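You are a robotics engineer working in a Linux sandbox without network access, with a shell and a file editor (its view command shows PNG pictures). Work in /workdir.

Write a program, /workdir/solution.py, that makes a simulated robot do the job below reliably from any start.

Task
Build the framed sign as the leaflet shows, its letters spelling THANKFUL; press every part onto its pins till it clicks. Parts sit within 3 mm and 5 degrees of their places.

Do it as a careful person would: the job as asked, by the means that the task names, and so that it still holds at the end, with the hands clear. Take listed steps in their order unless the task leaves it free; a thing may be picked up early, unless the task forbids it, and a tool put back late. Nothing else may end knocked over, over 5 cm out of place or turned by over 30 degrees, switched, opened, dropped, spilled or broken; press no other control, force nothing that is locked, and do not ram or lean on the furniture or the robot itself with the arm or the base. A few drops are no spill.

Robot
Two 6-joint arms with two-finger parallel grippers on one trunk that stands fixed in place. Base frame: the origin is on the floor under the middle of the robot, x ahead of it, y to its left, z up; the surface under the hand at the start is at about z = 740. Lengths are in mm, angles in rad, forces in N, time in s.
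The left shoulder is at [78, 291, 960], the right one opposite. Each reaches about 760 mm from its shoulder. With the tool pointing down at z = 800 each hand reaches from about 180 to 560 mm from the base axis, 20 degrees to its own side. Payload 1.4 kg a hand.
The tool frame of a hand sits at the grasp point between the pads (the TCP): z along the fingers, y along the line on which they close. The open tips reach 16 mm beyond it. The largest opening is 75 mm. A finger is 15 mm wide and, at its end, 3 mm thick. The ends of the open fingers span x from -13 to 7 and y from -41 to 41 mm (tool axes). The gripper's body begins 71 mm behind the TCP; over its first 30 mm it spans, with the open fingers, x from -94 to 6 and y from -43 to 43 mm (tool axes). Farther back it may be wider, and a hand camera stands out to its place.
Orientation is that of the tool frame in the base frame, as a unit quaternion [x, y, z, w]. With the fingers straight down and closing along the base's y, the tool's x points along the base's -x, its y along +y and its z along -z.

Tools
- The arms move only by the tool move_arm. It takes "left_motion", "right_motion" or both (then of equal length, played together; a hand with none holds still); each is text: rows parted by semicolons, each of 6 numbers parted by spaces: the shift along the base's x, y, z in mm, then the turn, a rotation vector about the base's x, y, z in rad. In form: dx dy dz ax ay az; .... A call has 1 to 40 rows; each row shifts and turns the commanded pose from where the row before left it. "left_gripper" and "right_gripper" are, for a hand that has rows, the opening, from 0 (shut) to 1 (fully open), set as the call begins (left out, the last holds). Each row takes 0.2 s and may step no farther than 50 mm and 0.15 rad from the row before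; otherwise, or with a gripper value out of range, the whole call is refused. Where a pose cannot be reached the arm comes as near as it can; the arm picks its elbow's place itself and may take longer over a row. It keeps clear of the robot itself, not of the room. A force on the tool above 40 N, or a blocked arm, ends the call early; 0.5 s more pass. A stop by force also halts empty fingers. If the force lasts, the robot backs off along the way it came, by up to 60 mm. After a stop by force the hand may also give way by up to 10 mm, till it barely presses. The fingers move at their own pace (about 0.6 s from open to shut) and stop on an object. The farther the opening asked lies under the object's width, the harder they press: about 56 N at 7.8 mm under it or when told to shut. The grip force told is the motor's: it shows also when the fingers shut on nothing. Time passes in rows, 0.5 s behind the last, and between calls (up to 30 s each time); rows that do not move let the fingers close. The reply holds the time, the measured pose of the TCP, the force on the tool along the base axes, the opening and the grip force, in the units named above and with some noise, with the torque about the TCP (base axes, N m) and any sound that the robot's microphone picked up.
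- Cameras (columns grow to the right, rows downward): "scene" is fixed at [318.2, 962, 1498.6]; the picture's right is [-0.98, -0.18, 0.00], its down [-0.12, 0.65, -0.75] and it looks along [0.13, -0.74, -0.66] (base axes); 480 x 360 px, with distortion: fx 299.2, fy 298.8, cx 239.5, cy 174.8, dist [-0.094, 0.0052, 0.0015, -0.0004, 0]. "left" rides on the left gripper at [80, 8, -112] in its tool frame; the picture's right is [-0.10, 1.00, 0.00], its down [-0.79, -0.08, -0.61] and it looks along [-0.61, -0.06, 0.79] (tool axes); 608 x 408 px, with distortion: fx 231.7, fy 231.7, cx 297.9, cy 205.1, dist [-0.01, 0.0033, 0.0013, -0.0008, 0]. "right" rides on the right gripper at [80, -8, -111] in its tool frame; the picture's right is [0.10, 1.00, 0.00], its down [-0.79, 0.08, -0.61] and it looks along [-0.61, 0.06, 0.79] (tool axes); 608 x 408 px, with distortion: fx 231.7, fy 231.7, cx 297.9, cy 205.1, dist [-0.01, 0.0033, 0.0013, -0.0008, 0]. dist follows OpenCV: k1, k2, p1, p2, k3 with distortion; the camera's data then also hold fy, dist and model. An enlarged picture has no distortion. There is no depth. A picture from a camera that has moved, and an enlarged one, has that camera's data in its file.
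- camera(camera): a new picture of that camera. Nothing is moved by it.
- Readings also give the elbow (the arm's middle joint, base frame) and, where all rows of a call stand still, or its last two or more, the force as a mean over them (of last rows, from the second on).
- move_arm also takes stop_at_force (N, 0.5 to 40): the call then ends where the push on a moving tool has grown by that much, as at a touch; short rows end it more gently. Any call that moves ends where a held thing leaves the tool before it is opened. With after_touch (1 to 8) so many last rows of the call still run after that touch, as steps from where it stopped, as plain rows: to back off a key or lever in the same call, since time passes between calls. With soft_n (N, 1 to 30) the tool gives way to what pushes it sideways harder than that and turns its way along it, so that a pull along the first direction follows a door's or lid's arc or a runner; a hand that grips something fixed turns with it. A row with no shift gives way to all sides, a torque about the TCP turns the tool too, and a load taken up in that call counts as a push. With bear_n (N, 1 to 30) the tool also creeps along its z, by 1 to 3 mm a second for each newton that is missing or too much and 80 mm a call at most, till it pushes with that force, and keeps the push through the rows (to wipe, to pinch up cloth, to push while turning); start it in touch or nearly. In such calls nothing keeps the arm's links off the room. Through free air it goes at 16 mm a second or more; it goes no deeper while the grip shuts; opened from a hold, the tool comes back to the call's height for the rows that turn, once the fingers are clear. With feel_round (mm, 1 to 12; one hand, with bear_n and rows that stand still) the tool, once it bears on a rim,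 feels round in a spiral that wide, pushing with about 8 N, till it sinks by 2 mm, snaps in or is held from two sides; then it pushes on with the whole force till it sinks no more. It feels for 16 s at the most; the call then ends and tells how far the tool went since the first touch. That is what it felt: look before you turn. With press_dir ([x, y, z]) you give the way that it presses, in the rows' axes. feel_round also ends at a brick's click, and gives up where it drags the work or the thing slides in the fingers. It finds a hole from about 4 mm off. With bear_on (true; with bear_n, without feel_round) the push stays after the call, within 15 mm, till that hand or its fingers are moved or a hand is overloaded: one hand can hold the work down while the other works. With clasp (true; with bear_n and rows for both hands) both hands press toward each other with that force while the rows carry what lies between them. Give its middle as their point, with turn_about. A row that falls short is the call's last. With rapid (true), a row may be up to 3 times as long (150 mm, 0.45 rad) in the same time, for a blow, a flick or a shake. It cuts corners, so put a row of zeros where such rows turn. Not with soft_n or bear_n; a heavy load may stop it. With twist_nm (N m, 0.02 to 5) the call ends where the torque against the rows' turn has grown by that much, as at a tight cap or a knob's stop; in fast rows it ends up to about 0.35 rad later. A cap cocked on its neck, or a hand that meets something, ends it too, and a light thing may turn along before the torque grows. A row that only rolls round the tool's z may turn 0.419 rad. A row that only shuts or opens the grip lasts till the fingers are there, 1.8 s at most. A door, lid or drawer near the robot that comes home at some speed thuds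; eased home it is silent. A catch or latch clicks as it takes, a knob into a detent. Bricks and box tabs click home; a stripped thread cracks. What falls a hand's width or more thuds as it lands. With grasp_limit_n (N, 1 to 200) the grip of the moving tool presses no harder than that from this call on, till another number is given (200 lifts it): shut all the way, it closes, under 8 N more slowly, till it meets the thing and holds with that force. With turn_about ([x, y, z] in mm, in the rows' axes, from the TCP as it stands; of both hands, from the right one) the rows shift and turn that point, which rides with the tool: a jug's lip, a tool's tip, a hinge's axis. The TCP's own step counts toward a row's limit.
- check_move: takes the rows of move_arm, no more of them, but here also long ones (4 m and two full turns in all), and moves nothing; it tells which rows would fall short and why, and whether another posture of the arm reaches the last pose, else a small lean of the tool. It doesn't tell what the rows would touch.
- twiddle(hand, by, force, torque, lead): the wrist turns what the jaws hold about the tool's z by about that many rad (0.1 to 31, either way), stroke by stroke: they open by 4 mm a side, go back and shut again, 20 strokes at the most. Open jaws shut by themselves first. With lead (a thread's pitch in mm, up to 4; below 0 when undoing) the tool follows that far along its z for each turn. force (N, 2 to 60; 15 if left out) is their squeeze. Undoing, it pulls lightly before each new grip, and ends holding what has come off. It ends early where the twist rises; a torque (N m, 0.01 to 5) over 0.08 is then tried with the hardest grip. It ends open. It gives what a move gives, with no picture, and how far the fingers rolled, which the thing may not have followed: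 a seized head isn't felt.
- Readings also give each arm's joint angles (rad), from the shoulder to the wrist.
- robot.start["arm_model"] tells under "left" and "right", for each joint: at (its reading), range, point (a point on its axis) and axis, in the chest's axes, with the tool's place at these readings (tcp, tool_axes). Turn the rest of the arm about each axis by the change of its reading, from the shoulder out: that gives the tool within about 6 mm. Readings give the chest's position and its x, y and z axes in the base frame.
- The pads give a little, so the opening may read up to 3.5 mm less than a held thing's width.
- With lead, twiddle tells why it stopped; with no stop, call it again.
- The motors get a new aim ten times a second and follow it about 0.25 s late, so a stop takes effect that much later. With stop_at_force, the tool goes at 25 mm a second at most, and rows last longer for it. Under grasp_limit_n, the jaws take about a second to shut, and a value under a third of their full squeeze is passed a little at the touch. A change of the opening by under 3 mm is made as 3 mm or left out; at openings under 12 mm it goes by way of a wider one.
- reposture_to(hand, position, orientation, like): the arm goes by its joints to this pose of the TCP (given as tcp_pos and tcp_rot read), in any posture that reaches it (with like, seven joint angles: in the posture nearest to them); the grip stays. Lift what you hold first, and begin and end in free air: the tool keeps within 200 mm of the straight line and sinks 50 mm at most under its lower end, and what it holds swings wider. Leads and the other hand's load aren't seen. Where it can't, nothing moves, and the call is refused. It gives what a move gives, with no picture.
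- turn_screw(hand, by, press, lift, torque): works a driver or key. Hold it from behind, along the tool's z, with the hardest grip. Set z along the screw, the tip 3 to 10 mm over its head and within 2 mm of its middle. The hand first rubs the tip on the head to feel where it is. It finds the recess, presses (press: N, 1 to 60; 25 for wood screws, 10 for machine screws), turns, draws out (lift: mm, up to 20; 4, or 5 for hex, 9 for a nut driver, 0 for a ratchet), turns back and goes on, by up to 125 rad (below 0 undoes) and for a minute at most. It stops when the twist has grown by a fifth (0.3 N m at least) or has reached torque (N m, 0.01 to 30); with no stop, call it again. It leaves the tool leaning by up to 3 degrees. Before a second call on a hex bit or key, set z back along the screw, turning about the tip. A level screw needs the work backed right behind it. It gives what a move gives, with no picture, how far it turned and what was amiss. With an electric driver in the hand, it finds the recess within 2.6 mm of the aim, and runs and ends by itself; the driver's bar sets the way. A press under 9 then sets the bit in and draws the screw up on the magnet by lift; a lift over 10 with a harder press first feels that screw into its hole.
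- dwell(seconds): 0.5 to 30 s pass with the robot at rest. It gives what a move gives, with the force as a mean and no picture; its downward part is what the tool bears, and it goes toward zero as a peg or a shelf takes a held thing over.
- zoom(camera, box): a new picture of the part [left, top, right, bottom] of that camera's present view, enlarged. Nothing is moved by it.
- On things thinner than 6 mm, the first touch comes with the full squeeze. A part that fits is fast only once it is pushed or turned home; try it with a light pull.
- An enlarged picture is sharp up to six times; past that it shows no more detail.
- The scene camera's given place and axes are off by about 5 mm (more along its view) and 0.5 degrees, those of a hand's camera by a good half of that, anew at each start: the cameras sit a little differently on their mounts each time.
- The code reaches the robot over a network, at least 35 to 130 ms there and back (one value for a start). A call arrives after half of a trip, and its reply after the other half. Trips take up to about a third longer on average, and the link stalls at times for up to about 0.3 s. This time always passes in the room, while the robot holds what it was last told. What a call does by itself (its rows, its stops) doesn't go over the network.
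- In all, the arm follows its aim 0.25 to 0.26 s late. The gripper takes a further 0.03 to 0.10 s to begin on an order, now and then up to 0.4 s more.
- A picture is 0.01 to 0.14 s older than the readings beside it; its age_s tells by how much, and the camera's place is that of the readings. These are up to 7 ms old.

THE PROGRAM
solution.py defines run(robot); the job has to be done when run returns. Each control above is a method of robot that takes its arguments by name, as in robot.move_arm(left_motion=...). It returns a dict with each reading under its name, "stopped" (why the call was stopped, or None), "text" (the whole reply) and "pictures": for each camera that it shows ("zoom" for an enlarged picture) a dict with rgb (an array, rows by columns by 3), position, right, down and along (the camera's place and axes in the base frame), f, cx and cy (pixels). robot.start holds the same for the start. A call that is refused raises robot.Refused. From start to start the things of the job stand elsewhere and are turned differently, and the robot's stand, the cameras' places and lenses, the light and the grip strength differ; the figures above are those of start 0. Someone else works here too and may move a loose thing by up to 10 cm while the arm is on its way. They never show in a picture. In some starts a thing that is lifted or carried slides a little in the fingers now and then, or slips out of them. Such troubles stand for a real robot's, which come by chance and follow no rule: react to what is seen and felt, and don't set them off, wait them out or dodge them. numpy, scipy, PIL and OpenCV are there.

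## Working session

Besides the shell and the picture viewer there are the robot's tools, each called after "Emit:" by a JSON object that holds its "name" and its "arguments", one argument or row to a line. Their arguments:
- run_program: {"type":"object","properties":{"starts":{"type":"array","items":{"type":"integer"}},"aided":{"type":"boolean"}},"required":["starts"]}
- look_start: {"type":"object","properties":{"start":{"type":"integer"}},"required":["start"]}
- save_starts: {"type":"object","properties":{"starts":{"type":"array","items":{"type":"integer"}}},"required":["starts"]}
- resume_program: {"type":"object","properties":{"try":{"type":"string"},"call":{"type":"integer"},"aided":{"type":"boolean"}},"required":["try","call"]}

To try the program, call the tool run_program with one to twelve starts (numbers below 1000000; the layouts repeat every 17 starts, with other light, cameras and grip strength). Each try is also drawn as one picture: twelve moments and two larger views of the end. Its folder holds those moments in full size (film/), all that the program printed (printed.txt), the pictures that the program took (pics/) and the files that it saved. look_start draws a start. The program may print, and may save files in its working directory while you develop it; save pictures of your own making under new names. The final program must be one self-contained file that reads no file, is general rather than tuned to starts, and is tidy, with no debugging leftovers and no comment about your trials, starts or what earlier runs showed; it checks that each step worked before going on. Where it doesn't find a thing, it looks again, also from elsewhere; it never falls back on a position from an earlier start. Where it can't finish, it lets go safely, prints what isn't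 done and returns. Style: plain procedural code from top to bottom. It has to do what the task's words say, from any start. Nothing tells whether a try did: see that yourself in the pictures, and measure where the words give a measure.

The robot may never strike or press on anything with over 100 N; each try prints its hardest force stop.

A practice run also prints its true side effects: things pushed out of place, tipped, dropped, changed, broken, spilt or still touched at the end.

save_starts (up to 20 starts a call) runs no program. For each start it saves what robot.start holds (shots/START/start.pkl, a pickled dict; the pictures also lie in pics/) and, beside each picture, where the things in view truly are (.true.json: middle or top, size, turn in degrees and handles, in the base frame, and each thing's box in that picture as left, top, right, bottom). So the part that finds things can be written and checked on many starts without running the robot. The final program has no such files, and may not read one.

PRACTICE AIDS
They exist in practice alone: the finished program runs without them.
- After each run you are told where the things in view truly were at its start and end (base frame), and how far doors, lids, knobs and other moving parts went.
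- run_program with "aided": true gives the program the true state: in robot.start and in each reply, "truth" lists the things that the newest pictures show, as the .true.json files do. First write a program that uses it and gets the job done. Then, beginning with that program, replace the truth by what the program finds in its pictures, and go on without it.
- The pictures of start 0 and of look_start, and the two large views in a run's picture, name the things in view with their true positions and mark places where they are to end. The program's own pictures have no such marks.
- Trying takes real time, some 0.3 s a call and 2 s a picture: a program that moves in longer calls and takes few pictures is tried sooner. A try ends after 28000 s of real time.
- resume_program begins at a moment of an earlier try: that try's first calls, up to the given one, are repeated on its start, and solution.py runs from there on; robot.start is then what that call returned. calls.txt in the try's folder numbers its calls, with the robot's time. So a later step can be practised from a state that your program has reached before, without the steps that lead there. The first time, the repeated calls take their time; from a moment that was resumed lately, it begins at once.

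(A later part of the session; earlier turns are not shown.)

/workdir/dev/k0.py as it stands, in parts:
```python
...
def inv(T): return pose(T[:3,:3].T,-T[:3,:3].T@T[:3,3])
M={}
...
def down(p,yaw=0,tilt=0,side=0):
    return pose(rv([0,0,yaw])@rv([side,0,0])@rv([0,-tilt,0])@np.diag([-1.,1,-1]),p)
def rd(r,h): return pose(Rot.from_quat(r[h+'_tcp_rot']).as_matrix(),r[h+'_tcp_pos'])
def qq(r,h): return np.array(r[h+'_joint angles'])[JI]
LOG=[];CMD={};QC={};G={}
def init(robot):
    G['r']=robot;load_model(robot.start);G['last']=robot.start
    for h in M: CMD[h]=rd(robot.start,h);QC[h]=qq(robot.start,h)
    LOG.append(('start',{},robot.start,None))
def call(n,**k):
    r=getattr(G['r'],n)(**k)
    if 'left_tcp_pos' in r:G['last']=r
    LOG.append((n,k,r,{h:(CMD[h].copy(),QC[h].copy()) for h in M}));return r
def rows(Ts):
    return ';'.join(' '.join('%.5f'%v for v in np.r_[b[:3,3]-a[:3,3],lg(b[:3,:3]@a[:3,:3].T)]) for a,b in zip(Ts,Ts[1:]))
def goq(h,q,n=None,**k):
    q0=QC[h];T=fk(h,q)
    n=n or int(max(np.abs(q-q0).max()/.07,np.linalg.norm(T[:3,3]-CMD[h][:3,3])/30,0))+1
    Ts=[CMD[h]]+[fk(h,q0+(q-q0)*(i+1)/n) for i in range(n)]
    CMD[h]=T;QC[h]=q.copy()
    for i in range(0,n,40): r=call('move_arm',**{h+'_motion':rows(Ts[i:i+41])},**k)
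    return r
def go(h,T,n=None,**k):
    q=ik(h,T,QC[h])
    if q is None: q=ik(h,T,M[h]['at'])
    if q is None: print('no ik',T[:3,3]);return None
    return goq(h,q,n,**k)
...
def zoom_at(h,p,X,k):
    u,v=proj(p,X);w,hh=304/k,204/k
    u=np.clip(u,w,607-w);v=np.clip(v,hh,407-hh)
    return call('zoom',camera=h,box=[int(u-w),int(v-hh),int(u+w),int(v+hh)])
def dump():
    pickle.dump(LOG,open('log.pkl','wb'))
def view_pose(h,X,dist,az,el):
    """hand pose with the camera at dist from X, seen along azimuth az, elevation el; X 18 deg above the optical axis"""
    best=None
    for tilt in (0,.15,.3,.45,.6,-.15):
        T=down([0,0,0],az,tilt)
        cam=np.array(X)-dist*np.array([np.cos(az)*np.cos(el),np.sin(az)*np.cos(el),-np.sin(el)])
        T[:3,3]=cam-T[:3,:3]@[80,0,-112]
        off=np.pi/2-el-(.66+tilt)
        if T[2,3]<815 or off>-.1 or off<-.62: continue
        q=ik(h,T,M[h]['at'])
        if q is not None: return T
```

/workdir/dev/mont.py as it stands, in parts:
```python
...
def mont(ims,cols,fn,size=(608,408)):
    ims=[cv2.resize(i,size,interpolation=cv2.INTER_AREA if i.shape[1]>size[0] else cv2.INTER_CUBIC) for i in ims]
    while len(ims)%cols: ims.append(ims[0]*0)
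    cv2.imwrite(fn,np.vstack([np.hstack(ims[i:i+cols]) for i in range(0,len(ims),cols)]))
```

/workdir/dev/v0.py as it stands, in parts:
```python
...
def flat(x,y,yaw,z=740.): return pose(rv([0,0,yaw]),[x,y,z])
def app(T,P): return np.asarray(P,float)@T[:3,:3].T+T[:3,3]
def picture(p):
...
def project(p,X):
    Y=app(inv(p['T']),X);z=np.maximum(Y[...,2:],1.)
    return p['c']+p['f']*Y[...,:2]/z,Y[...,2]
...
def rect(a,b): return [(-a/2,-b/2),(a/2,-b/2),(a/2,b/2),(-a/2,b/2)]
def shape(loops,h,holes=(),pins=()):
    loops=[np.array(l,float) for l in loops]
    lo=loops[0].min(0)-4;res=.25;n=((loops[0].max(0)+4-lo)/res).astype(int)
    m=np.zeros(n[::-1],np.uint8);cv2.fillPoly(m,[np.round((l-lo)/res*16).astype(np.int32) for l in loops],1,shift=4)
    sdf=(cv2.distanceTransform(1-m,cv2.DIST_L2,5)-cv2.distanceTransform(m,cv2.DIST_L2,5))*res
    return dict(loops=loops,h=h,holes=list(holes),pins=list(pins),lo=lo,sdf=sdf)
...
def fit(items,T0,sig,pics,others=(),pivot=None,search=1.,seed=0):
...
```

View /workdir/tmp/x.png

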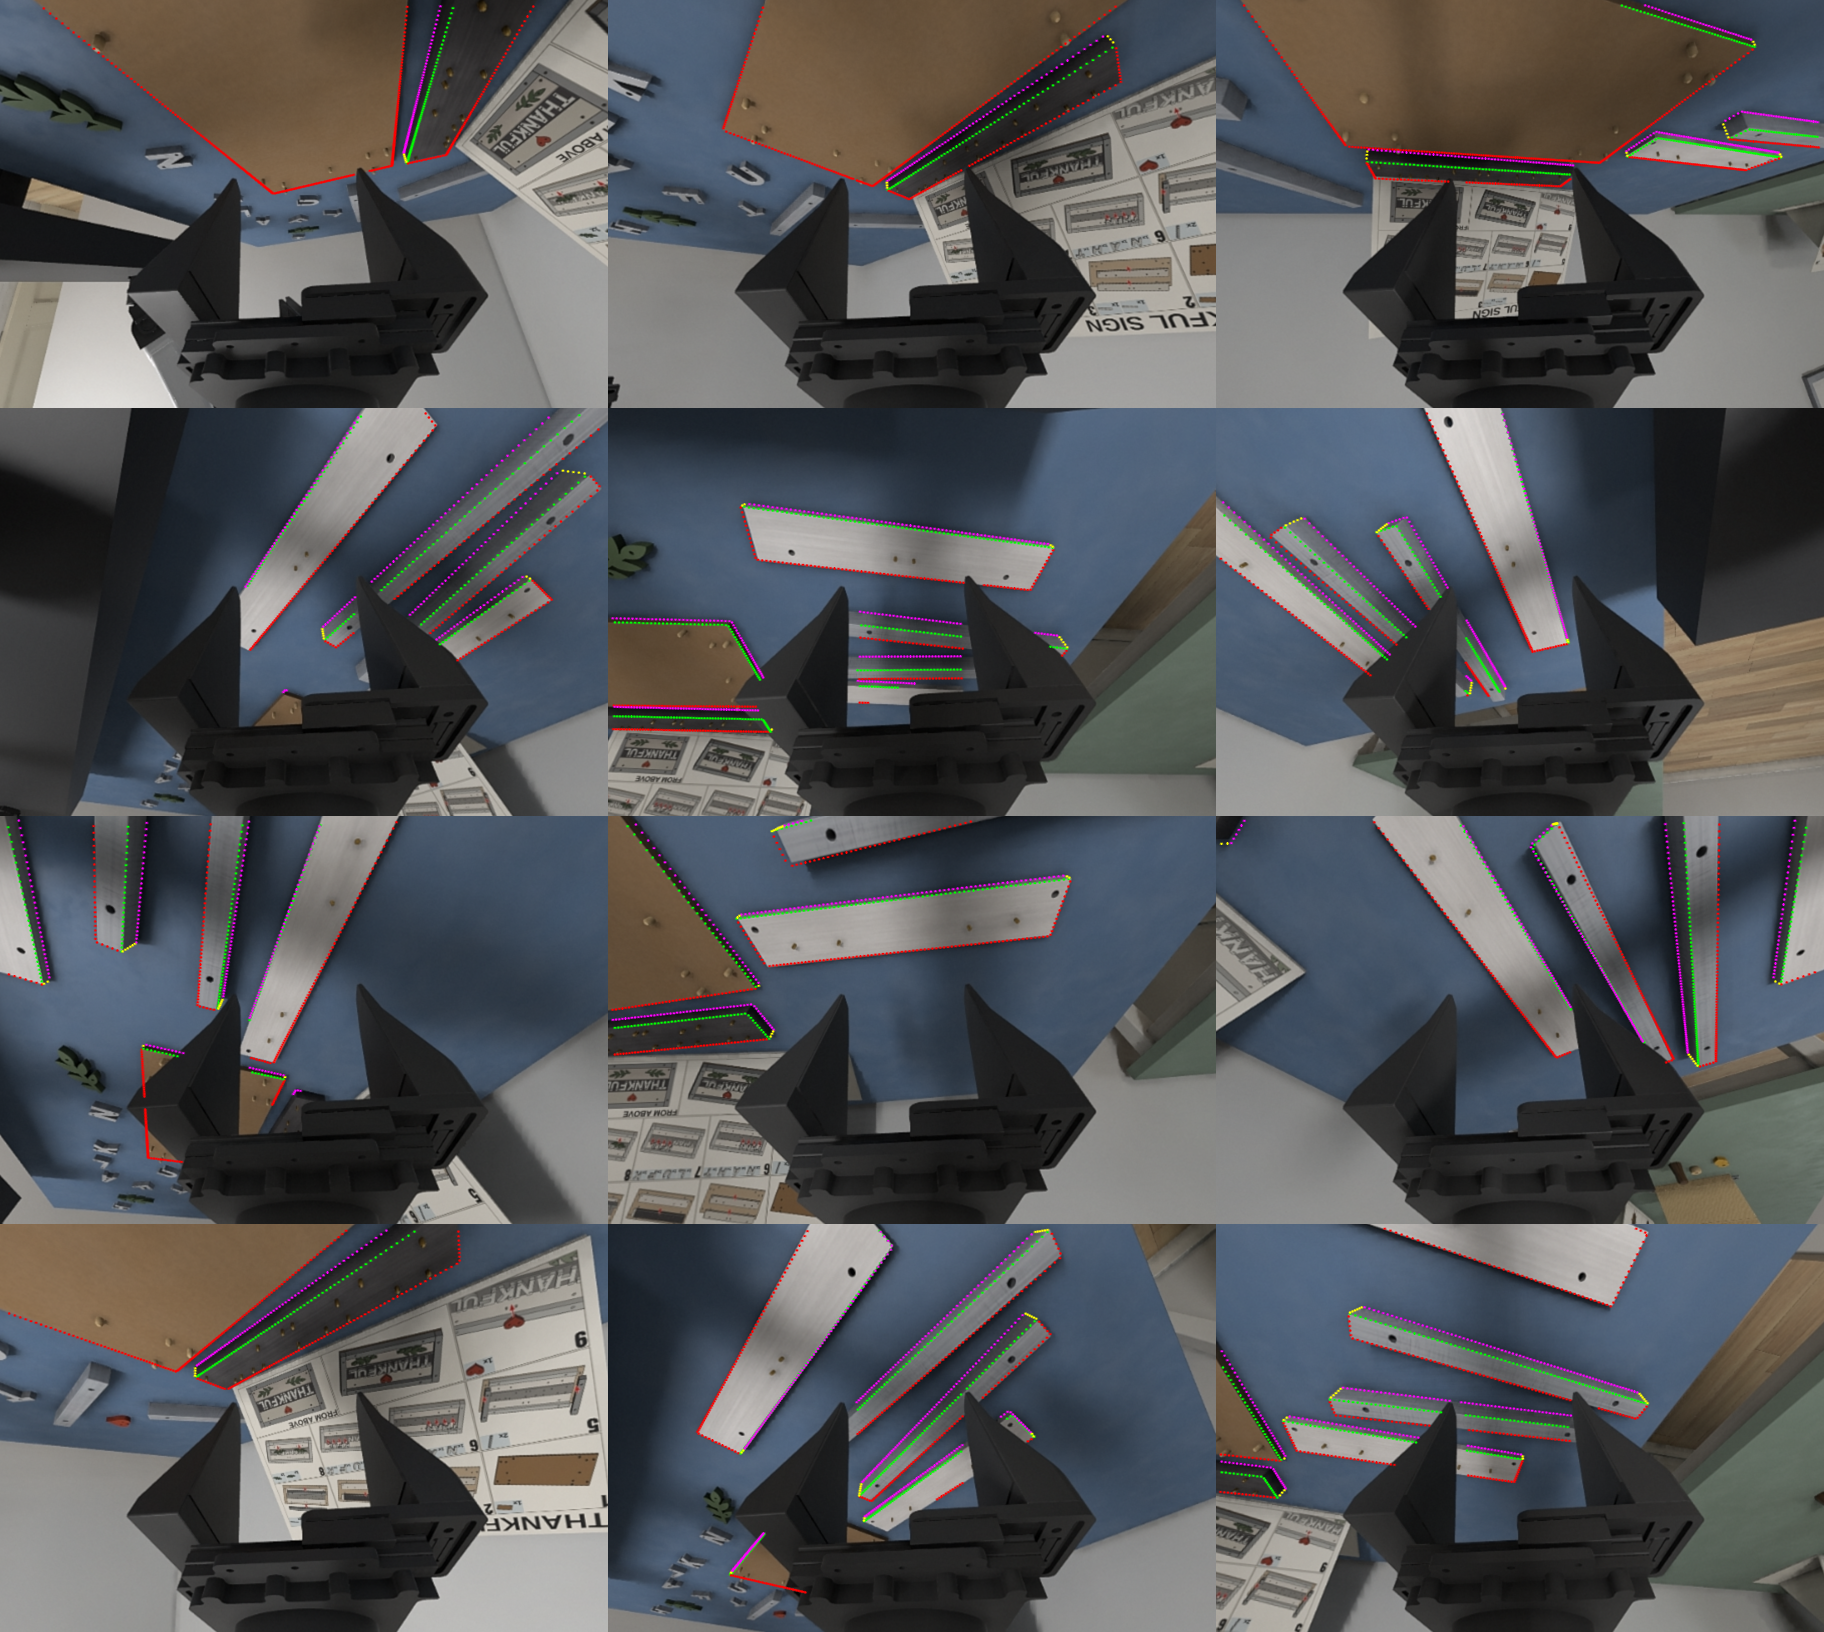

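```bash
cd /workdir; python3 - <<'E'
s=open('dev/k0.py').read()
s=s.replace("""    for i in range(0,n,40): r=call('move_arm',**{h+'_motion':rows(Ts[i:i+41])},**k)
""","""    for i in range(0,n,40):
        r=call('move_arm',**{h+'_motion':rows(Ts[i:i+41])},**k)
        if r['stopped'] or 'out of reach' in r['text']:
            print('STOP',r['stopped']);CMD[h]=rd(r,h);QC[h]=qq(r,h);break
""")
s=s.replace("        if q is not None: return T","        if q is not None and q[2]>.6 and q[3]<(1.15 if q[2]<1 else 1.35): return T")
open('dev/k0.py','w').write(s)
E
cat > dev/e2.py <<'E'
def run(robot):
    init(robot);t0=time.time()
    TT={t['name']+str(i):t for i,t in enumerate(robot.start['truth']) if 'letter' in t['name'] or 'short' in t['name']}
    TT['heart']=dict(centre=[657,-484,745],size=[30,30,11],yaw=0)
    TT['sprigR']=dict(centre=[395,-575,745],size=[80,30,11],yaw=0)
    TT['sprigL']=dict(centre=[318,41,745],size=[80,30,11],yaw=0)
    for nm,t in TT.items():
        X=np.array(t['centre']);h='left' if X[1]>-60 else 'right'
        big=max(t['size'])>100
        a0=np.arctan2(X[1]-(300 if h=='left' else -300),X[0]-60)
        for da in (-1.4,0,1.4):
            T=None
            for dist in ((260,290,320,360) if big else (200,220,250,290)):
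                for el in (1.15,1.0,.85,.7):
                    if T is None:T=view_pose(h,X,dist,a0+da,el)
            if T is None: print(nm,da,'none');continue
            go(h,T);call('dwell',seconds=.5)
            p=call('camera',camera=h)['pictures'][h];LOG[-1][1]['obj']=nm
            if not big: zoom_at(h,p,X,3.5 if 'sprig' in nm else 5)
            else:
                a=np.radians(t['yaw']+(90 if t['size'][1]>t['size'][0] else 0));d=np.array([np.cos(a),np.sin(a),0])*max(t['size'])*.3
                for Y in [X-d,X+d]: zoom_at(h,p,Y,3)
    for h,P in (('left',[400,640,860]),('right',[480,-600,860])):
        goq(h,M[h]['at']);go(h,down(P,np.sign(P[1])*.8,-.1))
        for g in (1,.7,.4,.15,0):
            r=call('move_arm',**{h+'_motion':';'.join(['0 0 0 0 0 0']*3),h+'_gripper':g});print(r[h+'_finger_gap'])
            call('camera',camera=h);LOG[-1][1]['obj']='finger'
            call('zoom',camera=h,box=[200,140,400,274])
            call('zoom',camera=h,box=[110,140,510,408])
    dump()
E
cat dev/k0.py dev/e2.py > solution.py
```

```text
(no output)
```

Emit:
{"name": "run_program", "arguments": {
  "starts": [4],
  "aided": true
}}

```text
start 4: the program ran to its end; ended at 229 s after 176 calls; force stops 0; side effects: none; picture: runs/009_start4/film.png
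truly, at the start (base frame, mm): sign board middle [514.0, -48.0, 751.0], turned -88.0 degrees; two-pin plank middle [283.0, 355.0, 749.0], turned -93.0 degrees; four-pin plank middle [559.0, 323.0, 749.0], turned -91.0 degrees; word plank middle [670.0, -50.0, 753.0], turned -90.0 degrees; long frame rail middle [397.0, 437.0, 753.0], turned -95.0 degrees; long frame rail middle [470.0, 400.0, 753.0], turned -86.0 degrees; short frame rail middle [560.0, -389.0, 753.0], turned 1.0 degrees; short frame rail middle [742.0, -315.0, 753.0], turned -60.0 degrees; t-shaped letter middle [493.0, -431.0, 745.0], turned -126.0 degrees; h-shaped letter middle [339.0, -644.0, 745.0], turned 67.0 degrees; a-shaped letter middle [319.0, -396.0, 745.0], turned 160.0 degrees; n-shaped letter middle [340.0, -68.0, 745.0], turned -105.0 degrees; k-shaped letter middle [330.0, -218.0, 745.0], turned 80.0 degrees; f-shaped letter middle [402.0, -437.0, 745.0], turned -65.0 degrees; u-shaped letter middle [462.0, -315.0, 745.0], turned 61.0 degrees; l-shaped letter middle [310.0, -303.0, 745.0], turned 161.0 degrees
truly, at the end (base frame, mm): sign board middle [514.0, -48.0, 751.0], turned -88.0 degrees; two-pin plank middle [283.0, 355.0, 749.0], turned -93.0 degrees; four-pin plank middle [559.0, 323.0, 749.0], turned -91.0 degrees; word plank middle [670.0, -50.0, 753.0], turned -90.0 degrees; long frame rail middle [397.0, 437.0, 753.0], turned -95.0 degrees; long frame rail middle [470.0, 400.0, 753.0], turned -86.0 degrees; short frame rail middle [560.0, -389.0, 753.0], turned 1.0 degrees; short frame rail middle [742.0, -315.0, 753.0], turned -60.0 degrees; t-shaped letter middle [493.0, -431.0, 745.0], turned -126.0 degrees; h-shaped letter middle [339.0, -644.0, 745.0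], turned 67.0 degrees; a-shaped letter middle [319.0, -396.0, 745.0], turned 160.0 degrees; n-shaped letter middle [340.0, -68.0, 745.0], turned -105.0 degrees; k-shaped letter middle [330.0, -218.0, 745.0], turned 80.0 degrees; f-shaped letter middle [402.0, -437.0, 745.0], turned -65.0 degrees; u-shaped letter middle [462.0, -315.0, 745.0], turned 61.0 degrees; l-shaped letter middle [310.0, -303.0, 745.0], turned 161.0 degrees
short frame rail6 -1.4 none
short frame rail6 1.4 none
short frame rail7 -1.4 none
short frame rail7 1.4 none
heart -1.4 none
heart 1.4 none
no ik [400. 640. 860.]
75.0
53.0
30.0
11.0
0.0
no ik [ 480. -600.  860.]
75.0
53.0
30.0
11.0
0.0
```

```bash
cd /workdir; python3 - <<'E'
import sys; sys.path.insert(0,'dev')
from k0 import *; from mont import mont
L=pickle.load(open('runs/009_start4/log.pkl','rb'))
def im(i): return list(L[i][2]['pictures'].values())[0]['rgb'][:,:,::-1]
I={}
for i,l in enumerate(L):
    if l[0]=='camera': I.setdefault(l[1]['obj'],[]).append(i)
print(I)
mont([im(v[len(v)//2]+1) for k,v in I.items() if 'rail' not in k and k!='finger']+[im(I['finger'][0]+1)],3,'tmp/x.png')
E
```

```text
{'short frame rail6': [3], 'short frame rail7': [8], 't-shaped letter8': [13, 17, 21], 'h-shaped letter9': [25, 29, 33], 'a-shaped letter10': [37, 41, 45], 'n-shaped letter11': [49, 53, 57], 'k-shaped letter12': [61, 65, 69], 'f-shaped letter13': [73, 77, 81], 'u-shaped letter14': [85, 89, 93], 'l-shaped letter15': [97, 101, 105], 'heart': [109], 'sprigR': [113, 117, 121], 'sprigL': [125, 129, 133], 'finger': [137, 141, 145, 149, 153, 158, 162, 166, 170, 174]}
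```

View /workdir/tmp/x.png

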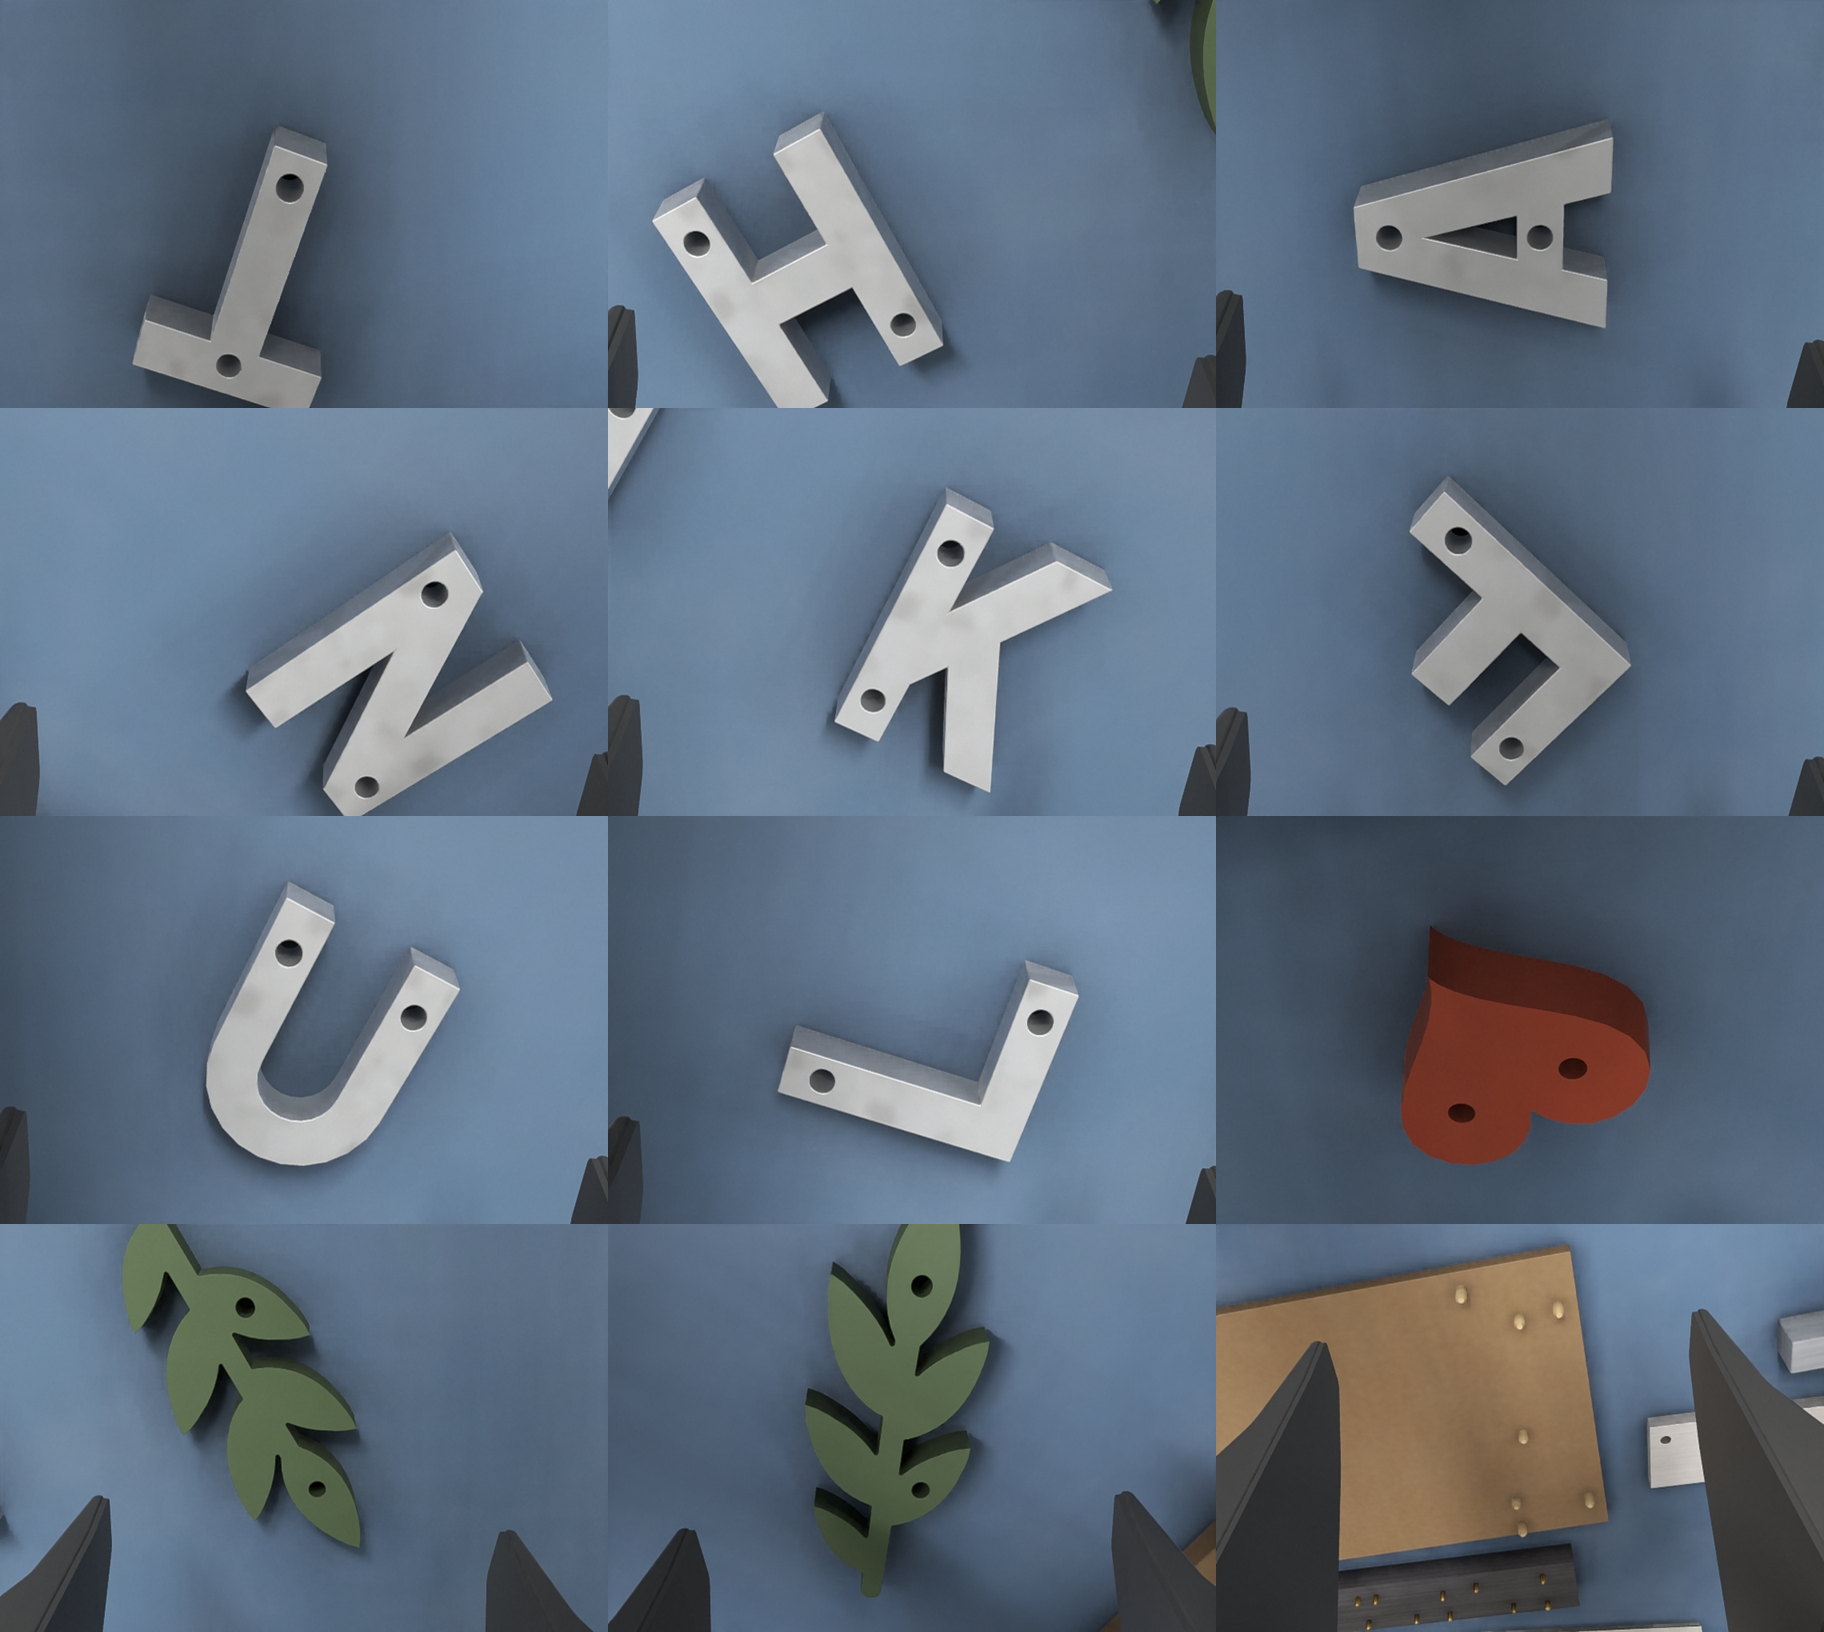

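```bash
cd /workdir; cat > dev/m0.py <<'E'
from v0 import *
a=np.linspace(0,np.pi,13)
DEF={'board':([rect(360,210)],8,[],[]),'two':([rect(314,54)],10,[],[]),'four':([rect(314,54)],10,[],[]),'word':([rect(314,54)],18,[],[]),
'long':([rect(314,22)],26,[],[]),'short':([rect(22,210)],26,[],[]),
'T':([[(-4.5,-22),(4.5,-22),(4.5,13),(16.5,13),(16.5,22),(-16.5,22),(-16.5,13),(-4.5,13)]],11,[],[]),
'H':([[(-16.5,-22),(-7.5,-22),(-7.5,-4.5),(7.5,-4.5),(7.5,-22),(16.5,-22),(16.5,22),(7.5,22),(7.5,4.5),(-7.5,4.5),(-7.5,22),(-16.5,22)]],11,[],[]),
'F':([[(-16.5,-22),(-7.5,-22),(-7.5,-4.5),(11,-4.5),(11,4.5),(-7.5,4.5),(-7.5,13),(16.5,13),(16.5,22),(-16.5,22)]],11,[],[]),
'L':([[(-16.5,-22),(16.5,-22),(16.5,-13),(-7.5,-13),(-7.5,22),(-16.5,22)]],11,[],[]),
'U':([[(-16.5,22)]+list(zip(-16.5*np.cos(a),-5.5-16.5*np.sin(a)))+[(16.5,22),(7.5,22)]+list(zip(7.5*np.cos(a),-5.5-7.5*np.sin(a)))+[(-7.5,22)]],11,[],[]),
'N':([[(-16.5,-22),(-7.5,-22),(-7.5,4),(6,-22),(16.5,-22),(16.5,22),(7.5,22),(7.5,-4),(-6,22),(-16.5,22)]],11,[],[]),
'A':([[(-17.5,-22),(-8,-22),(-6,-14),(6,-14),(8,-22),(17.5,-22),(6,22),(-6,22)],[(-3.8,-6),(0,10),(3.8,-6)]],11,[],[]),
'K':([[(-16,-22),(-7,-22),(-7,-10),(-3,-5),(6,-22),(16,-22),(3,2),(16,22),(6,22),(-7,3),(-7,22),(-16,22)]],11,[],[])}
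def key(n):
    return n[0].upper() if 'letter' in n else {'sign':'board','two-pin':'two','four-pin':'four','word':'word','long':'long','short':'short','olive':'sprig'}[n.split()[0]]
def gmask():
    m=np.zeros((408,608),np.uint8)
    cv2.fillPoly(m,[np.array([(228,172),(252,176),(252,300),(298,272),(350,272),(350,160),(370,162),(495,275),(420,407),(205,407),(120,285)])],1);return m>0
def rectify(p,T,z,lo,hi,k):
    xs=np.arange(lo[0],hi[0],1/k);ys=np.arange(hi[1],lo[1],-1/k);X,Y=np.meshgrid(xs,ys)
    uv=project(p,app(T,np.stack([X,Y,X*0+z],-1)))[0].astype(np.float32)
    return cv2.remap(p['img'],uv[...,0],uv[...,1],cv2.INTER_LINEAR)[:,:,::-1].clip(0,255).astype(np.uint8).copy()
def grid(im,lo,hi,k,step=10):
    for x in range(int(np.ceil(lo[0]/step))*step,int(hi[0])+1,step):
        u=int((x-lo[0])*k);im[::4,min(u,im.shape[1]-1)]=(0,255,255);cv2.putText(im,str(x),(u+1,10),0,.35,(0,255,255))
    for y in range(int(np.ceil(lo[1]/step))*step,int(hi[1])+1,step):
        v=int((hi[1]-y)*k);im[min(v,im.shape[0]-1),::4]=(0,255,255);cv2.putText(im,str(y),(0,v-1),0,.35,(0,255,255))
    return im
E
cat > tmp/a4.py <<'E'
import sys; sys.path.insert(0,'dev')
from k0 import *; from m0 import *
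SH={k:shape(*v) for k,v in DEF.items()}
V=[]
for run,lim in (('006',99),('009',135)):
    L=pickle.load(open(f'runs/{run}_start4/log.pkl','rb'))
    objs=[[key(t['name']),flat(*t['centre'][:2],np.radians(t['yaw']))] for t in L[0][2]['truth'] if key(t['name']) in SH]
    items=[(SH[k],T) for k,T in objs]
    for i,(n,k,r,c) in enumerate(L[:lim]):
        if n!='camera':continue
        h=k['camera'];p=picture(r['pictures'][h]);p['mask']=gmask();tcp=np.array(L[i-1][2][h+'_tcp_pos'])
        f=max([fit(items,np.eye(4),[4,4,4,.04,.04,.04],[p],pivot=tcp,seed=s) for s in range(3)],key=lambda f:f['score'])
        pics=[p];j=i+1
        while L[j][0]=='zoom':pics.append(picture(L[j][2]['pictures']['zoom']));j+=1
        for q in pics:
            q['T']=inv(f['T'])@q['read']
            if 'mask' not in q:
                u,v=np.meshgrid(np.arange(q['img'].shape[1]),np.arange(q['img'].shape[0]));w=(np.stack([u,v],-1)-q['c'])/q['f']*p['f']+p['c']
                q['mask']=p['mask'][w[...,1].clip(0,407).astype(int),w[...,0].clip(0,607).astype(int)]
            q['img']=q['img'].astype(np.uint8)
        V.append(dict(pics=pics,obj=k['obj'],hand=h,q=qq(L[i-1][2],h),tool=rd(L[i-1][2],h)))
        print(run,i,k['obj'],'%.2f'%f['score'],-f['d'][:3],np.degrees(-f['d'][3:]))
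pickle.dump((V,objs),open('tmp/V.pkl','wb'))
E
python3 tmp/a4.py; cat > tmp/a5.py <<'E'
import sys; sys.path.insert(0,'dev')
from k0 import *; from m0 import *; from mont import mont
V,objs=pickle.load(open('tmp/V.pkl','rb'))
ims=[]
for k,T in objs:
    if len(k)>1:continue
    v=[v for v in V if v['obj'].startswith(k.lower()+'-')][1]
    ims.append(grid(rectify(v['pics'][1],T,11,(-24,-27),(24,27),9),(-24,-27),(24,27),9,5))
mont(ims,4,'tmp/x.png',(432,486))
E
python3 tmp/a5.py
```

```text
006 3 sign board0 0.86 [ 1.4   -6.931 -2.774] [ 0.827 -2.764 -2.114]
006 10 sign board0 0.89 [ 3.696 -0.989 -2.376] [ 1.998 -2.14  -1.908]
006 17 sign board0 0.86 [-0.905  2.882 -0.801] [ 2.41  -1.311 -2.181]
006 24 two-pin plank1 0.87 [ 4.475 -1.091  2.243] [ 0.927 -1.044 -2.887]
006 30 two-pin plank1 0.89 [ 2.148  3.029 -1.82 ] [ 1.246 -1.665 -2.93 ]
006 36 two-pin plank1 0.93 [-2.275  2.609 -0.197] [ 1.324 -0.945 -3.01 ]
006 42 four-pin plank2 0.92 [ 4.437 -1.007 -0.58 ] [ 0.893 -0.668 -2.408]
006 48 four-pin plank2 0.90 [ 1.753  3.257 -2.002] [ 0.772 -0.995 -3.226]
006 54 four-pin plank2 0.88 [-3.012 -0.944 -1.487] [ 1.438 -0.829 -3.192]
006 60 word plank3 0.92 [ 3.346 -2.086 -0.915] [ 2.076 -2.226 -1.835]
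006 66 long frame rail4 0.94 [4.25  0.067 0.325] [ 0.691 -0.808 -2.562]
006 72 long frame rail4 0.87 [1.309 0.521 0.162] [ 1.358 -0.951 -2.891]
006 78 long frame rail4 0.88 [-2.677  1.92  -1.007] [ 1.127 -0.674 -3.085]
006 84 long frame rail5 0.94 [ 3.78  -0.94   0.463] [ 0.776 -0.916 -2.407]
006 90 long frame rail5 0.82 [ 2.006  2.928 -1.003] [ 0.816 -1.133 -3.223]
006 96 long frame rail5 0.95 [-2.679  2.127 -1.094] [ 0.892 -0.723 -2.876]
009 3 short frame rail6 0.91 [-5.281  5.313  6.547] [ 1.572  5.036 -5.042]
009 8 short frame rail7 0.95 [-11.128  -0.376  -7.148] [ 3.016  4.772 -4.581]
009 13 t-shaped letter8 0.88 [3.449 7.739 6.09 ] [ 1.64   4.656 -5.296]
009 17 t-shaped letter8 0.81 [-4.808  7.432  5.994] [ 1.696  4.474 -5.94 ]
009 21 t-shaped letter8 0.88 [-4.531  0.121  7.178] [ 0.792  4.625 -5.579]
009 25 h-shaped letter9 0.33 [ 2.966  6.488 -3.71 ] [ 2.466 -1.484 -0.505]
009 29 h-shaped letter9 0.28 [-0.793 -0.259 -0.289] [-0.539  0.55  -1.246]
009 33 h-shaped letter9 0.75 [1.253 6.131 4.838] [ 3.907  3.395 -5.629]
009 37 a-shaped letter10 0.78 [4.636 5.834 3.747] [ 3.262  3.093 -5.173]
009 41 a-shaped letter10 0.85 [ 0.207  7.897 10.365] [ 1.295  4.296 -5.581]
009 45 a-shaped letter10 0.92 [-3.288  0.702  7.825] [ 0.685  4.4   -5.474]
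009 49 n-shaped letter11 0.51 [ 6.3   -4.582  1.876] [-2.36   3.143 -4.331]
009 53 n-shaped letter11 0.73 [ 0.611 -1.932  9.532] [-4.253  2.821 -5.748]
009 57 n-shaped letter11 0.66 [ 3.709 -3.284  0.123] [-4.247  1.136 -5.588]
009 61 k-shaped letter12 0.87 [ 3.281 -5.     6.04 ] [-1.423  4.138 -4.94 ]
009 65 k-shaped letter12 0.88 [-0.943 -9.004 10.258] [-2.196  4.132 -5.514]
009 69 k-shaped letter12 0.62 [  1.598 -11.86    2.075] [-2.641  3.567 -5.695]
009 73 f-shaped letter13 0.78 [4.715 8.947 5.982] [ 2.65   3.836 -5.142]
009 77 f-shaped letter13 0.80 [ 0.046  8.461 10.311] [ 1.523  4.339 -5.54 ]
009 81 f-shaped letter13 0.83 [-3.418  2.015  7.941] [ 1.05   4.622 -5.546]
009 85 u-shaped letter14 0.91 [2.351 1.249 7.242] [-0.092  4.628 -5.413]
009 89 u-shaped letter14 0.79 [-1.803 -0.291  8.946] [-0.616  4.116 -5.703]
009 93 u-shaped letter14 0.89 [-3.126 -7.102  7.733] [-1.049  4.811 -5.469]
009 97 l-shaped letter15 0.88 [3.247 2.513 6.842] [ 0.336  4.493 -5.124]
009 101 l-shaped letter15 0.84 [-1.072 -1.023 10.774] [-0.483  4.371 -5.44 ]
009 105 l-shaped letter15 0.80 [-2.469 -9.154  7.51 ] [-1.365  4.308 -5.571]
009 109 heart 0.86 [-9.728 10.716 -4.818] [ 4.291  4.539 -5.061]
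009 113 sprigR 0.49 [-1.968  4.748 -3.842] [ 3.311 -0.155 -2.248]
009 117 sprigR 0.48 [ 1.123  4.678 -1.723] [ 4.507  0.241 -3.831]
009 121 sprigR 0.74 [0.236 1.002 9.644] [ 2.734  4.855 -5.61 ]
009 125 sprigL 0.78 [ 2.88  -6.471 -1.377] [ 0.884 -1.891 -2.431]
009 129 sprigL 0.91 [ 4.018 -4.336 -3.435] [ 1.075 -1.962 -2.647]
009 133 sprigL 0.89 [ 0.329  0.876 -3.594] [ 1.448 -2.083 -2.99 ]
```

View /workdir/tmp/x.png

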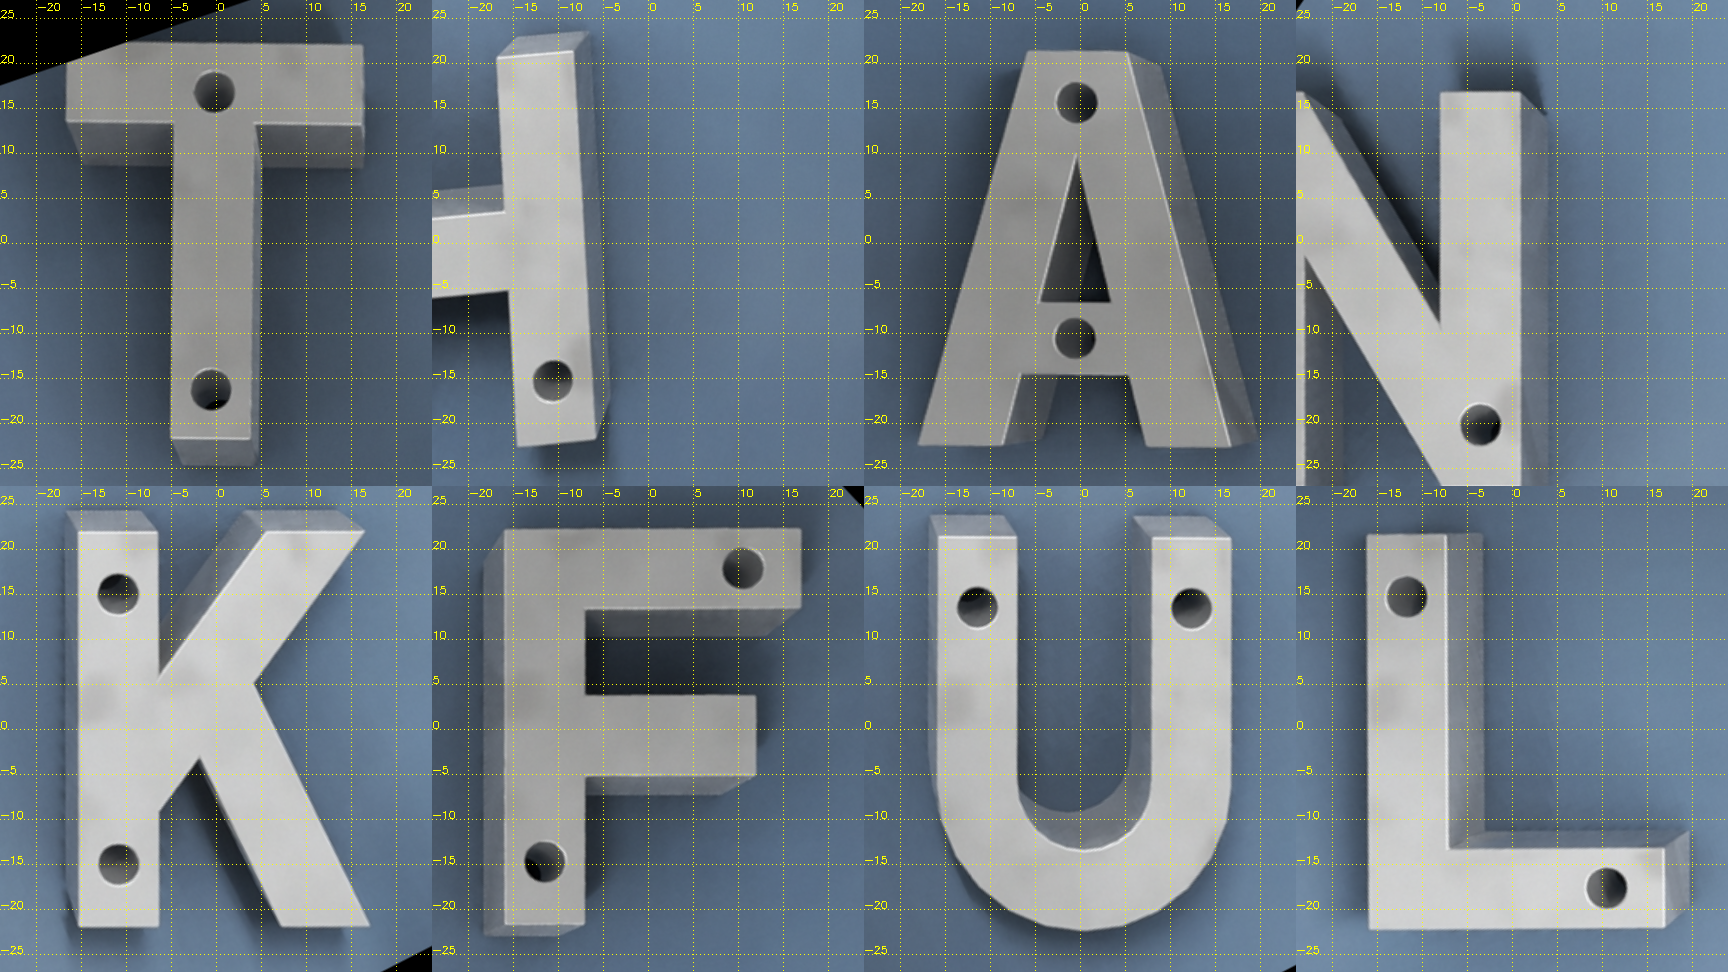

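```bash
cd /workdir; sed -i 's/fit(items,np.eye(4),\[4,4,4,.04,.04,.04\],\[p\],pivot=tcp,seed=s) for s in range(3)/fit(items,T0,[4,4,4,.025,.025,.02],[p],pivot=tcp,seed=s) for s in range(3) for T0 in ([moved(np.eye(4),-np.r_[0,yy,7,np.radians([rx,4.3,-5.4])],tcp) for yy,rx in ((7,2.5),(0,0),(-7,-3))] if h=="right" else [moved(np.eye(4),-np.r_[0,0,0,np.radians([1,-1.3,-2.6])],tcp)])/; s/-f\[.d.\]\[:3\],np.degrees(-f\[.d.\]\[3:\])/app(inv(f["T"]),tcp)-tcp,np.degrees(lg(f["T"][:3,:3].T))/' tmp/a4.py; python3 tmp/a4.py | tail -36; cat > tmp/a5.py <<'E'
import sys; sys.path.insert(0,'dev')
from k0 import *; from m0 import *; from mont import mont
V,objs=pickle.load(open('tmp/V.pkl','rb'))
def mos(vs,T,z,lo,hi,k):
    out=None
    for v in vs:
        for p in v['pics']:
            p=dict(p);p['img']=p['img']*~p['mask'][...,None]
            im=rectify(p,T,z,lo,hi,k);ok=cv2.erode((im.sum(2)>0).astype(np.uint8),np.ones((5,5)))>0
            out=im if out is None else np.where(ok[...,None],im,out)
    return grid(out.copy(),lo,hi,k)
O=dict(objs[::-1]);ims=[]
def vv(n):return [v for v in V if v['obj'].startswith(n)]
lo,hi=(-185,-32),(185,32)
ims=[mos(vv('sign')[1:2],O['board'],8,(-185,-110),(185,110),5),mos(vv('two')[1:2],O['two'],10,lo,hi,5),mos(vv('four')[1:2],O['four'],10,lo,hi,5),mos(vv('word'),O['word'],18,lo,hi,5),mos(vv('long frame rail4')[1:2],O['long'],26,(-185,-16),(185,16),5),mos(vv('short frame rail6'),O['short']@flat(0,0,np.pi/2,0),26,(-185,-16),(185,16),5)]
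cv2.imwrite('tmp/x.png',np.vstack(ims)[:, :])
E
python3 tmp/a5.py
```

```text
006 84 long frame rail5 0.94 [ 3.722 -1.105  0.506] [ 0.773 -0.919 -2.41 ]
006 90 long frame rail5 0.81 [ 2.106  2.743 -0.979] [ 0.84  -1.179 -3.226]
006 96 long frame rail5 0.94 [-2.678  1.998 -1.061] [ 0.955 -0.758 -2.903]
009 3 short frame rail6 0.90 [-3.968  5.508  7.409] [ 1.583  5.171 -5.06 ]
009 8 short frame rail7 0.93 [-11.395   3.251  -4.015] [ 2.348  5.486 -5.277]
009 13 t-shaped letter8 0.89 [4.827 7.675 6.032] [ 1.303  4.774 -5.287]
009 17 t-shaped letter8 0.85 [-2.557  6.438  6.911] [ 2.377  5.102 -5.377]
009 21 t-shaped letter8 0.89 [-3.912  0.442  7.569] [ 0.787  4.627 -5.578]
009 25 h-shaped letter9 0.41 [ 7.166 -0.668  4.544] [ 0.111  3.198 -5.167]
009 29 h-shaped letter9 0.72 [10.495 17.282  6.143] [ 4.234  3.049 -5.387]
009 33 h-shaped letter9 0.86 [ 3.525 14.773  5.755] [ 3.858  3.469 -5.593]
009 37 a-shaped letter10 0.86 [6.982 7.51  6.849] [ 2.112  4.291 -5.576]
009 41 a-shaped letter10 0.85 [ 1.76   7.498 10.56 ] [ 1.314  4.323 -5.583]
009 45 a-shaped letter10 0.93 [-2.622  0.88   8.345] [ 0.668  4.452 -5.485]
009 49 n-shaped letter11 0.86 [  4.089 -13.118   6.149] [-3.696  3.344 -5.251]
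009 53 n-shaped letter11 0.93 [  1.714 -16.751   8.899] [-4.061  2.787 -5.537]
009 57 n-shaped letter11 0.70 [ 4.701 -8.256  8.638] [-4.817  2.582 -5.551]
009 61 k-shaped letter12 0.84 [ 3.088 -4.377  6.93 ] [-1.548  4.242 -4.904]
009 65 k-shaped letter12 0.90 [-0.354 -8.279 10.567] [-2.302  4.234 -5.681]
009 69 k-shaped letter12 0.78 [  0.76  -16.835   8.267] [-2.717  4.463 -5.548]
009 73 f-shaped letter13 0.79 [6.565 8.57  6.613] [ 2.42   4.184 -5.299]
009 77 f-shaped letter13 0.82 [ 1.657  8.019 10.61 ] [ 1.578  4.406 -5.543]
009 81 f-shaped letter13 0.83 [-2.538  2.114  8.404] [ 1.028  4.67  -5.548]
009 85 u-shaped letter14 0.93 [3.36  0.866 7.253] [ 0.039  4.712 -5.447]
009 89 u-shaped letter14 0.80 [-1.138 -0.091  9.472] [-0.566  4.291 -5.712]
009 93 u-shaped letter14 0.89 [-3.005 -6.633  8.149] [-1.105  4.88  -5.483]
009 97 l-shaped letter15 0.91 [4.095 2.315 6.932] [ 0.254  4.6   -5.153]
009 101 l-shaped letter15 0.85 [-0.503 -0.811 11.07 ] [-0.513  4.377 -5.468]
009 105 l-shaped letter15 0.81 [-2.702 -8.764  8.202] [-1.331  4.379 -5.575]
009 109 heart 0.78 [-10.509  12.149   0.621] [ 3.562  5.436 -5.413]
009 113 sprigR 0.79 [ 7.94  10.552  2.403] [ 3.881  2.992 -4.895]
009 117 sprigR 0.87 [ 6.397 13.874  9.048] [ 3.61   4.087 -5.399]
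009 121 sprigR 0.84 [0.894 9.911 6.018] [ 2.874  4.459 -5.603]
009 125 sprigL 0.78 [ 2.301 -1.582 -0.608] [ 0.783 -2.069 -2.454]
009 129 sprigL 0.89 [ 3.757 -4.47  -3.597] [ 1.066 -2.11  -2.646]
009 133 sprigL 0.88 [ 0.474  0.965 -3.548] [ 1.443 -2.087 -2.997]
```

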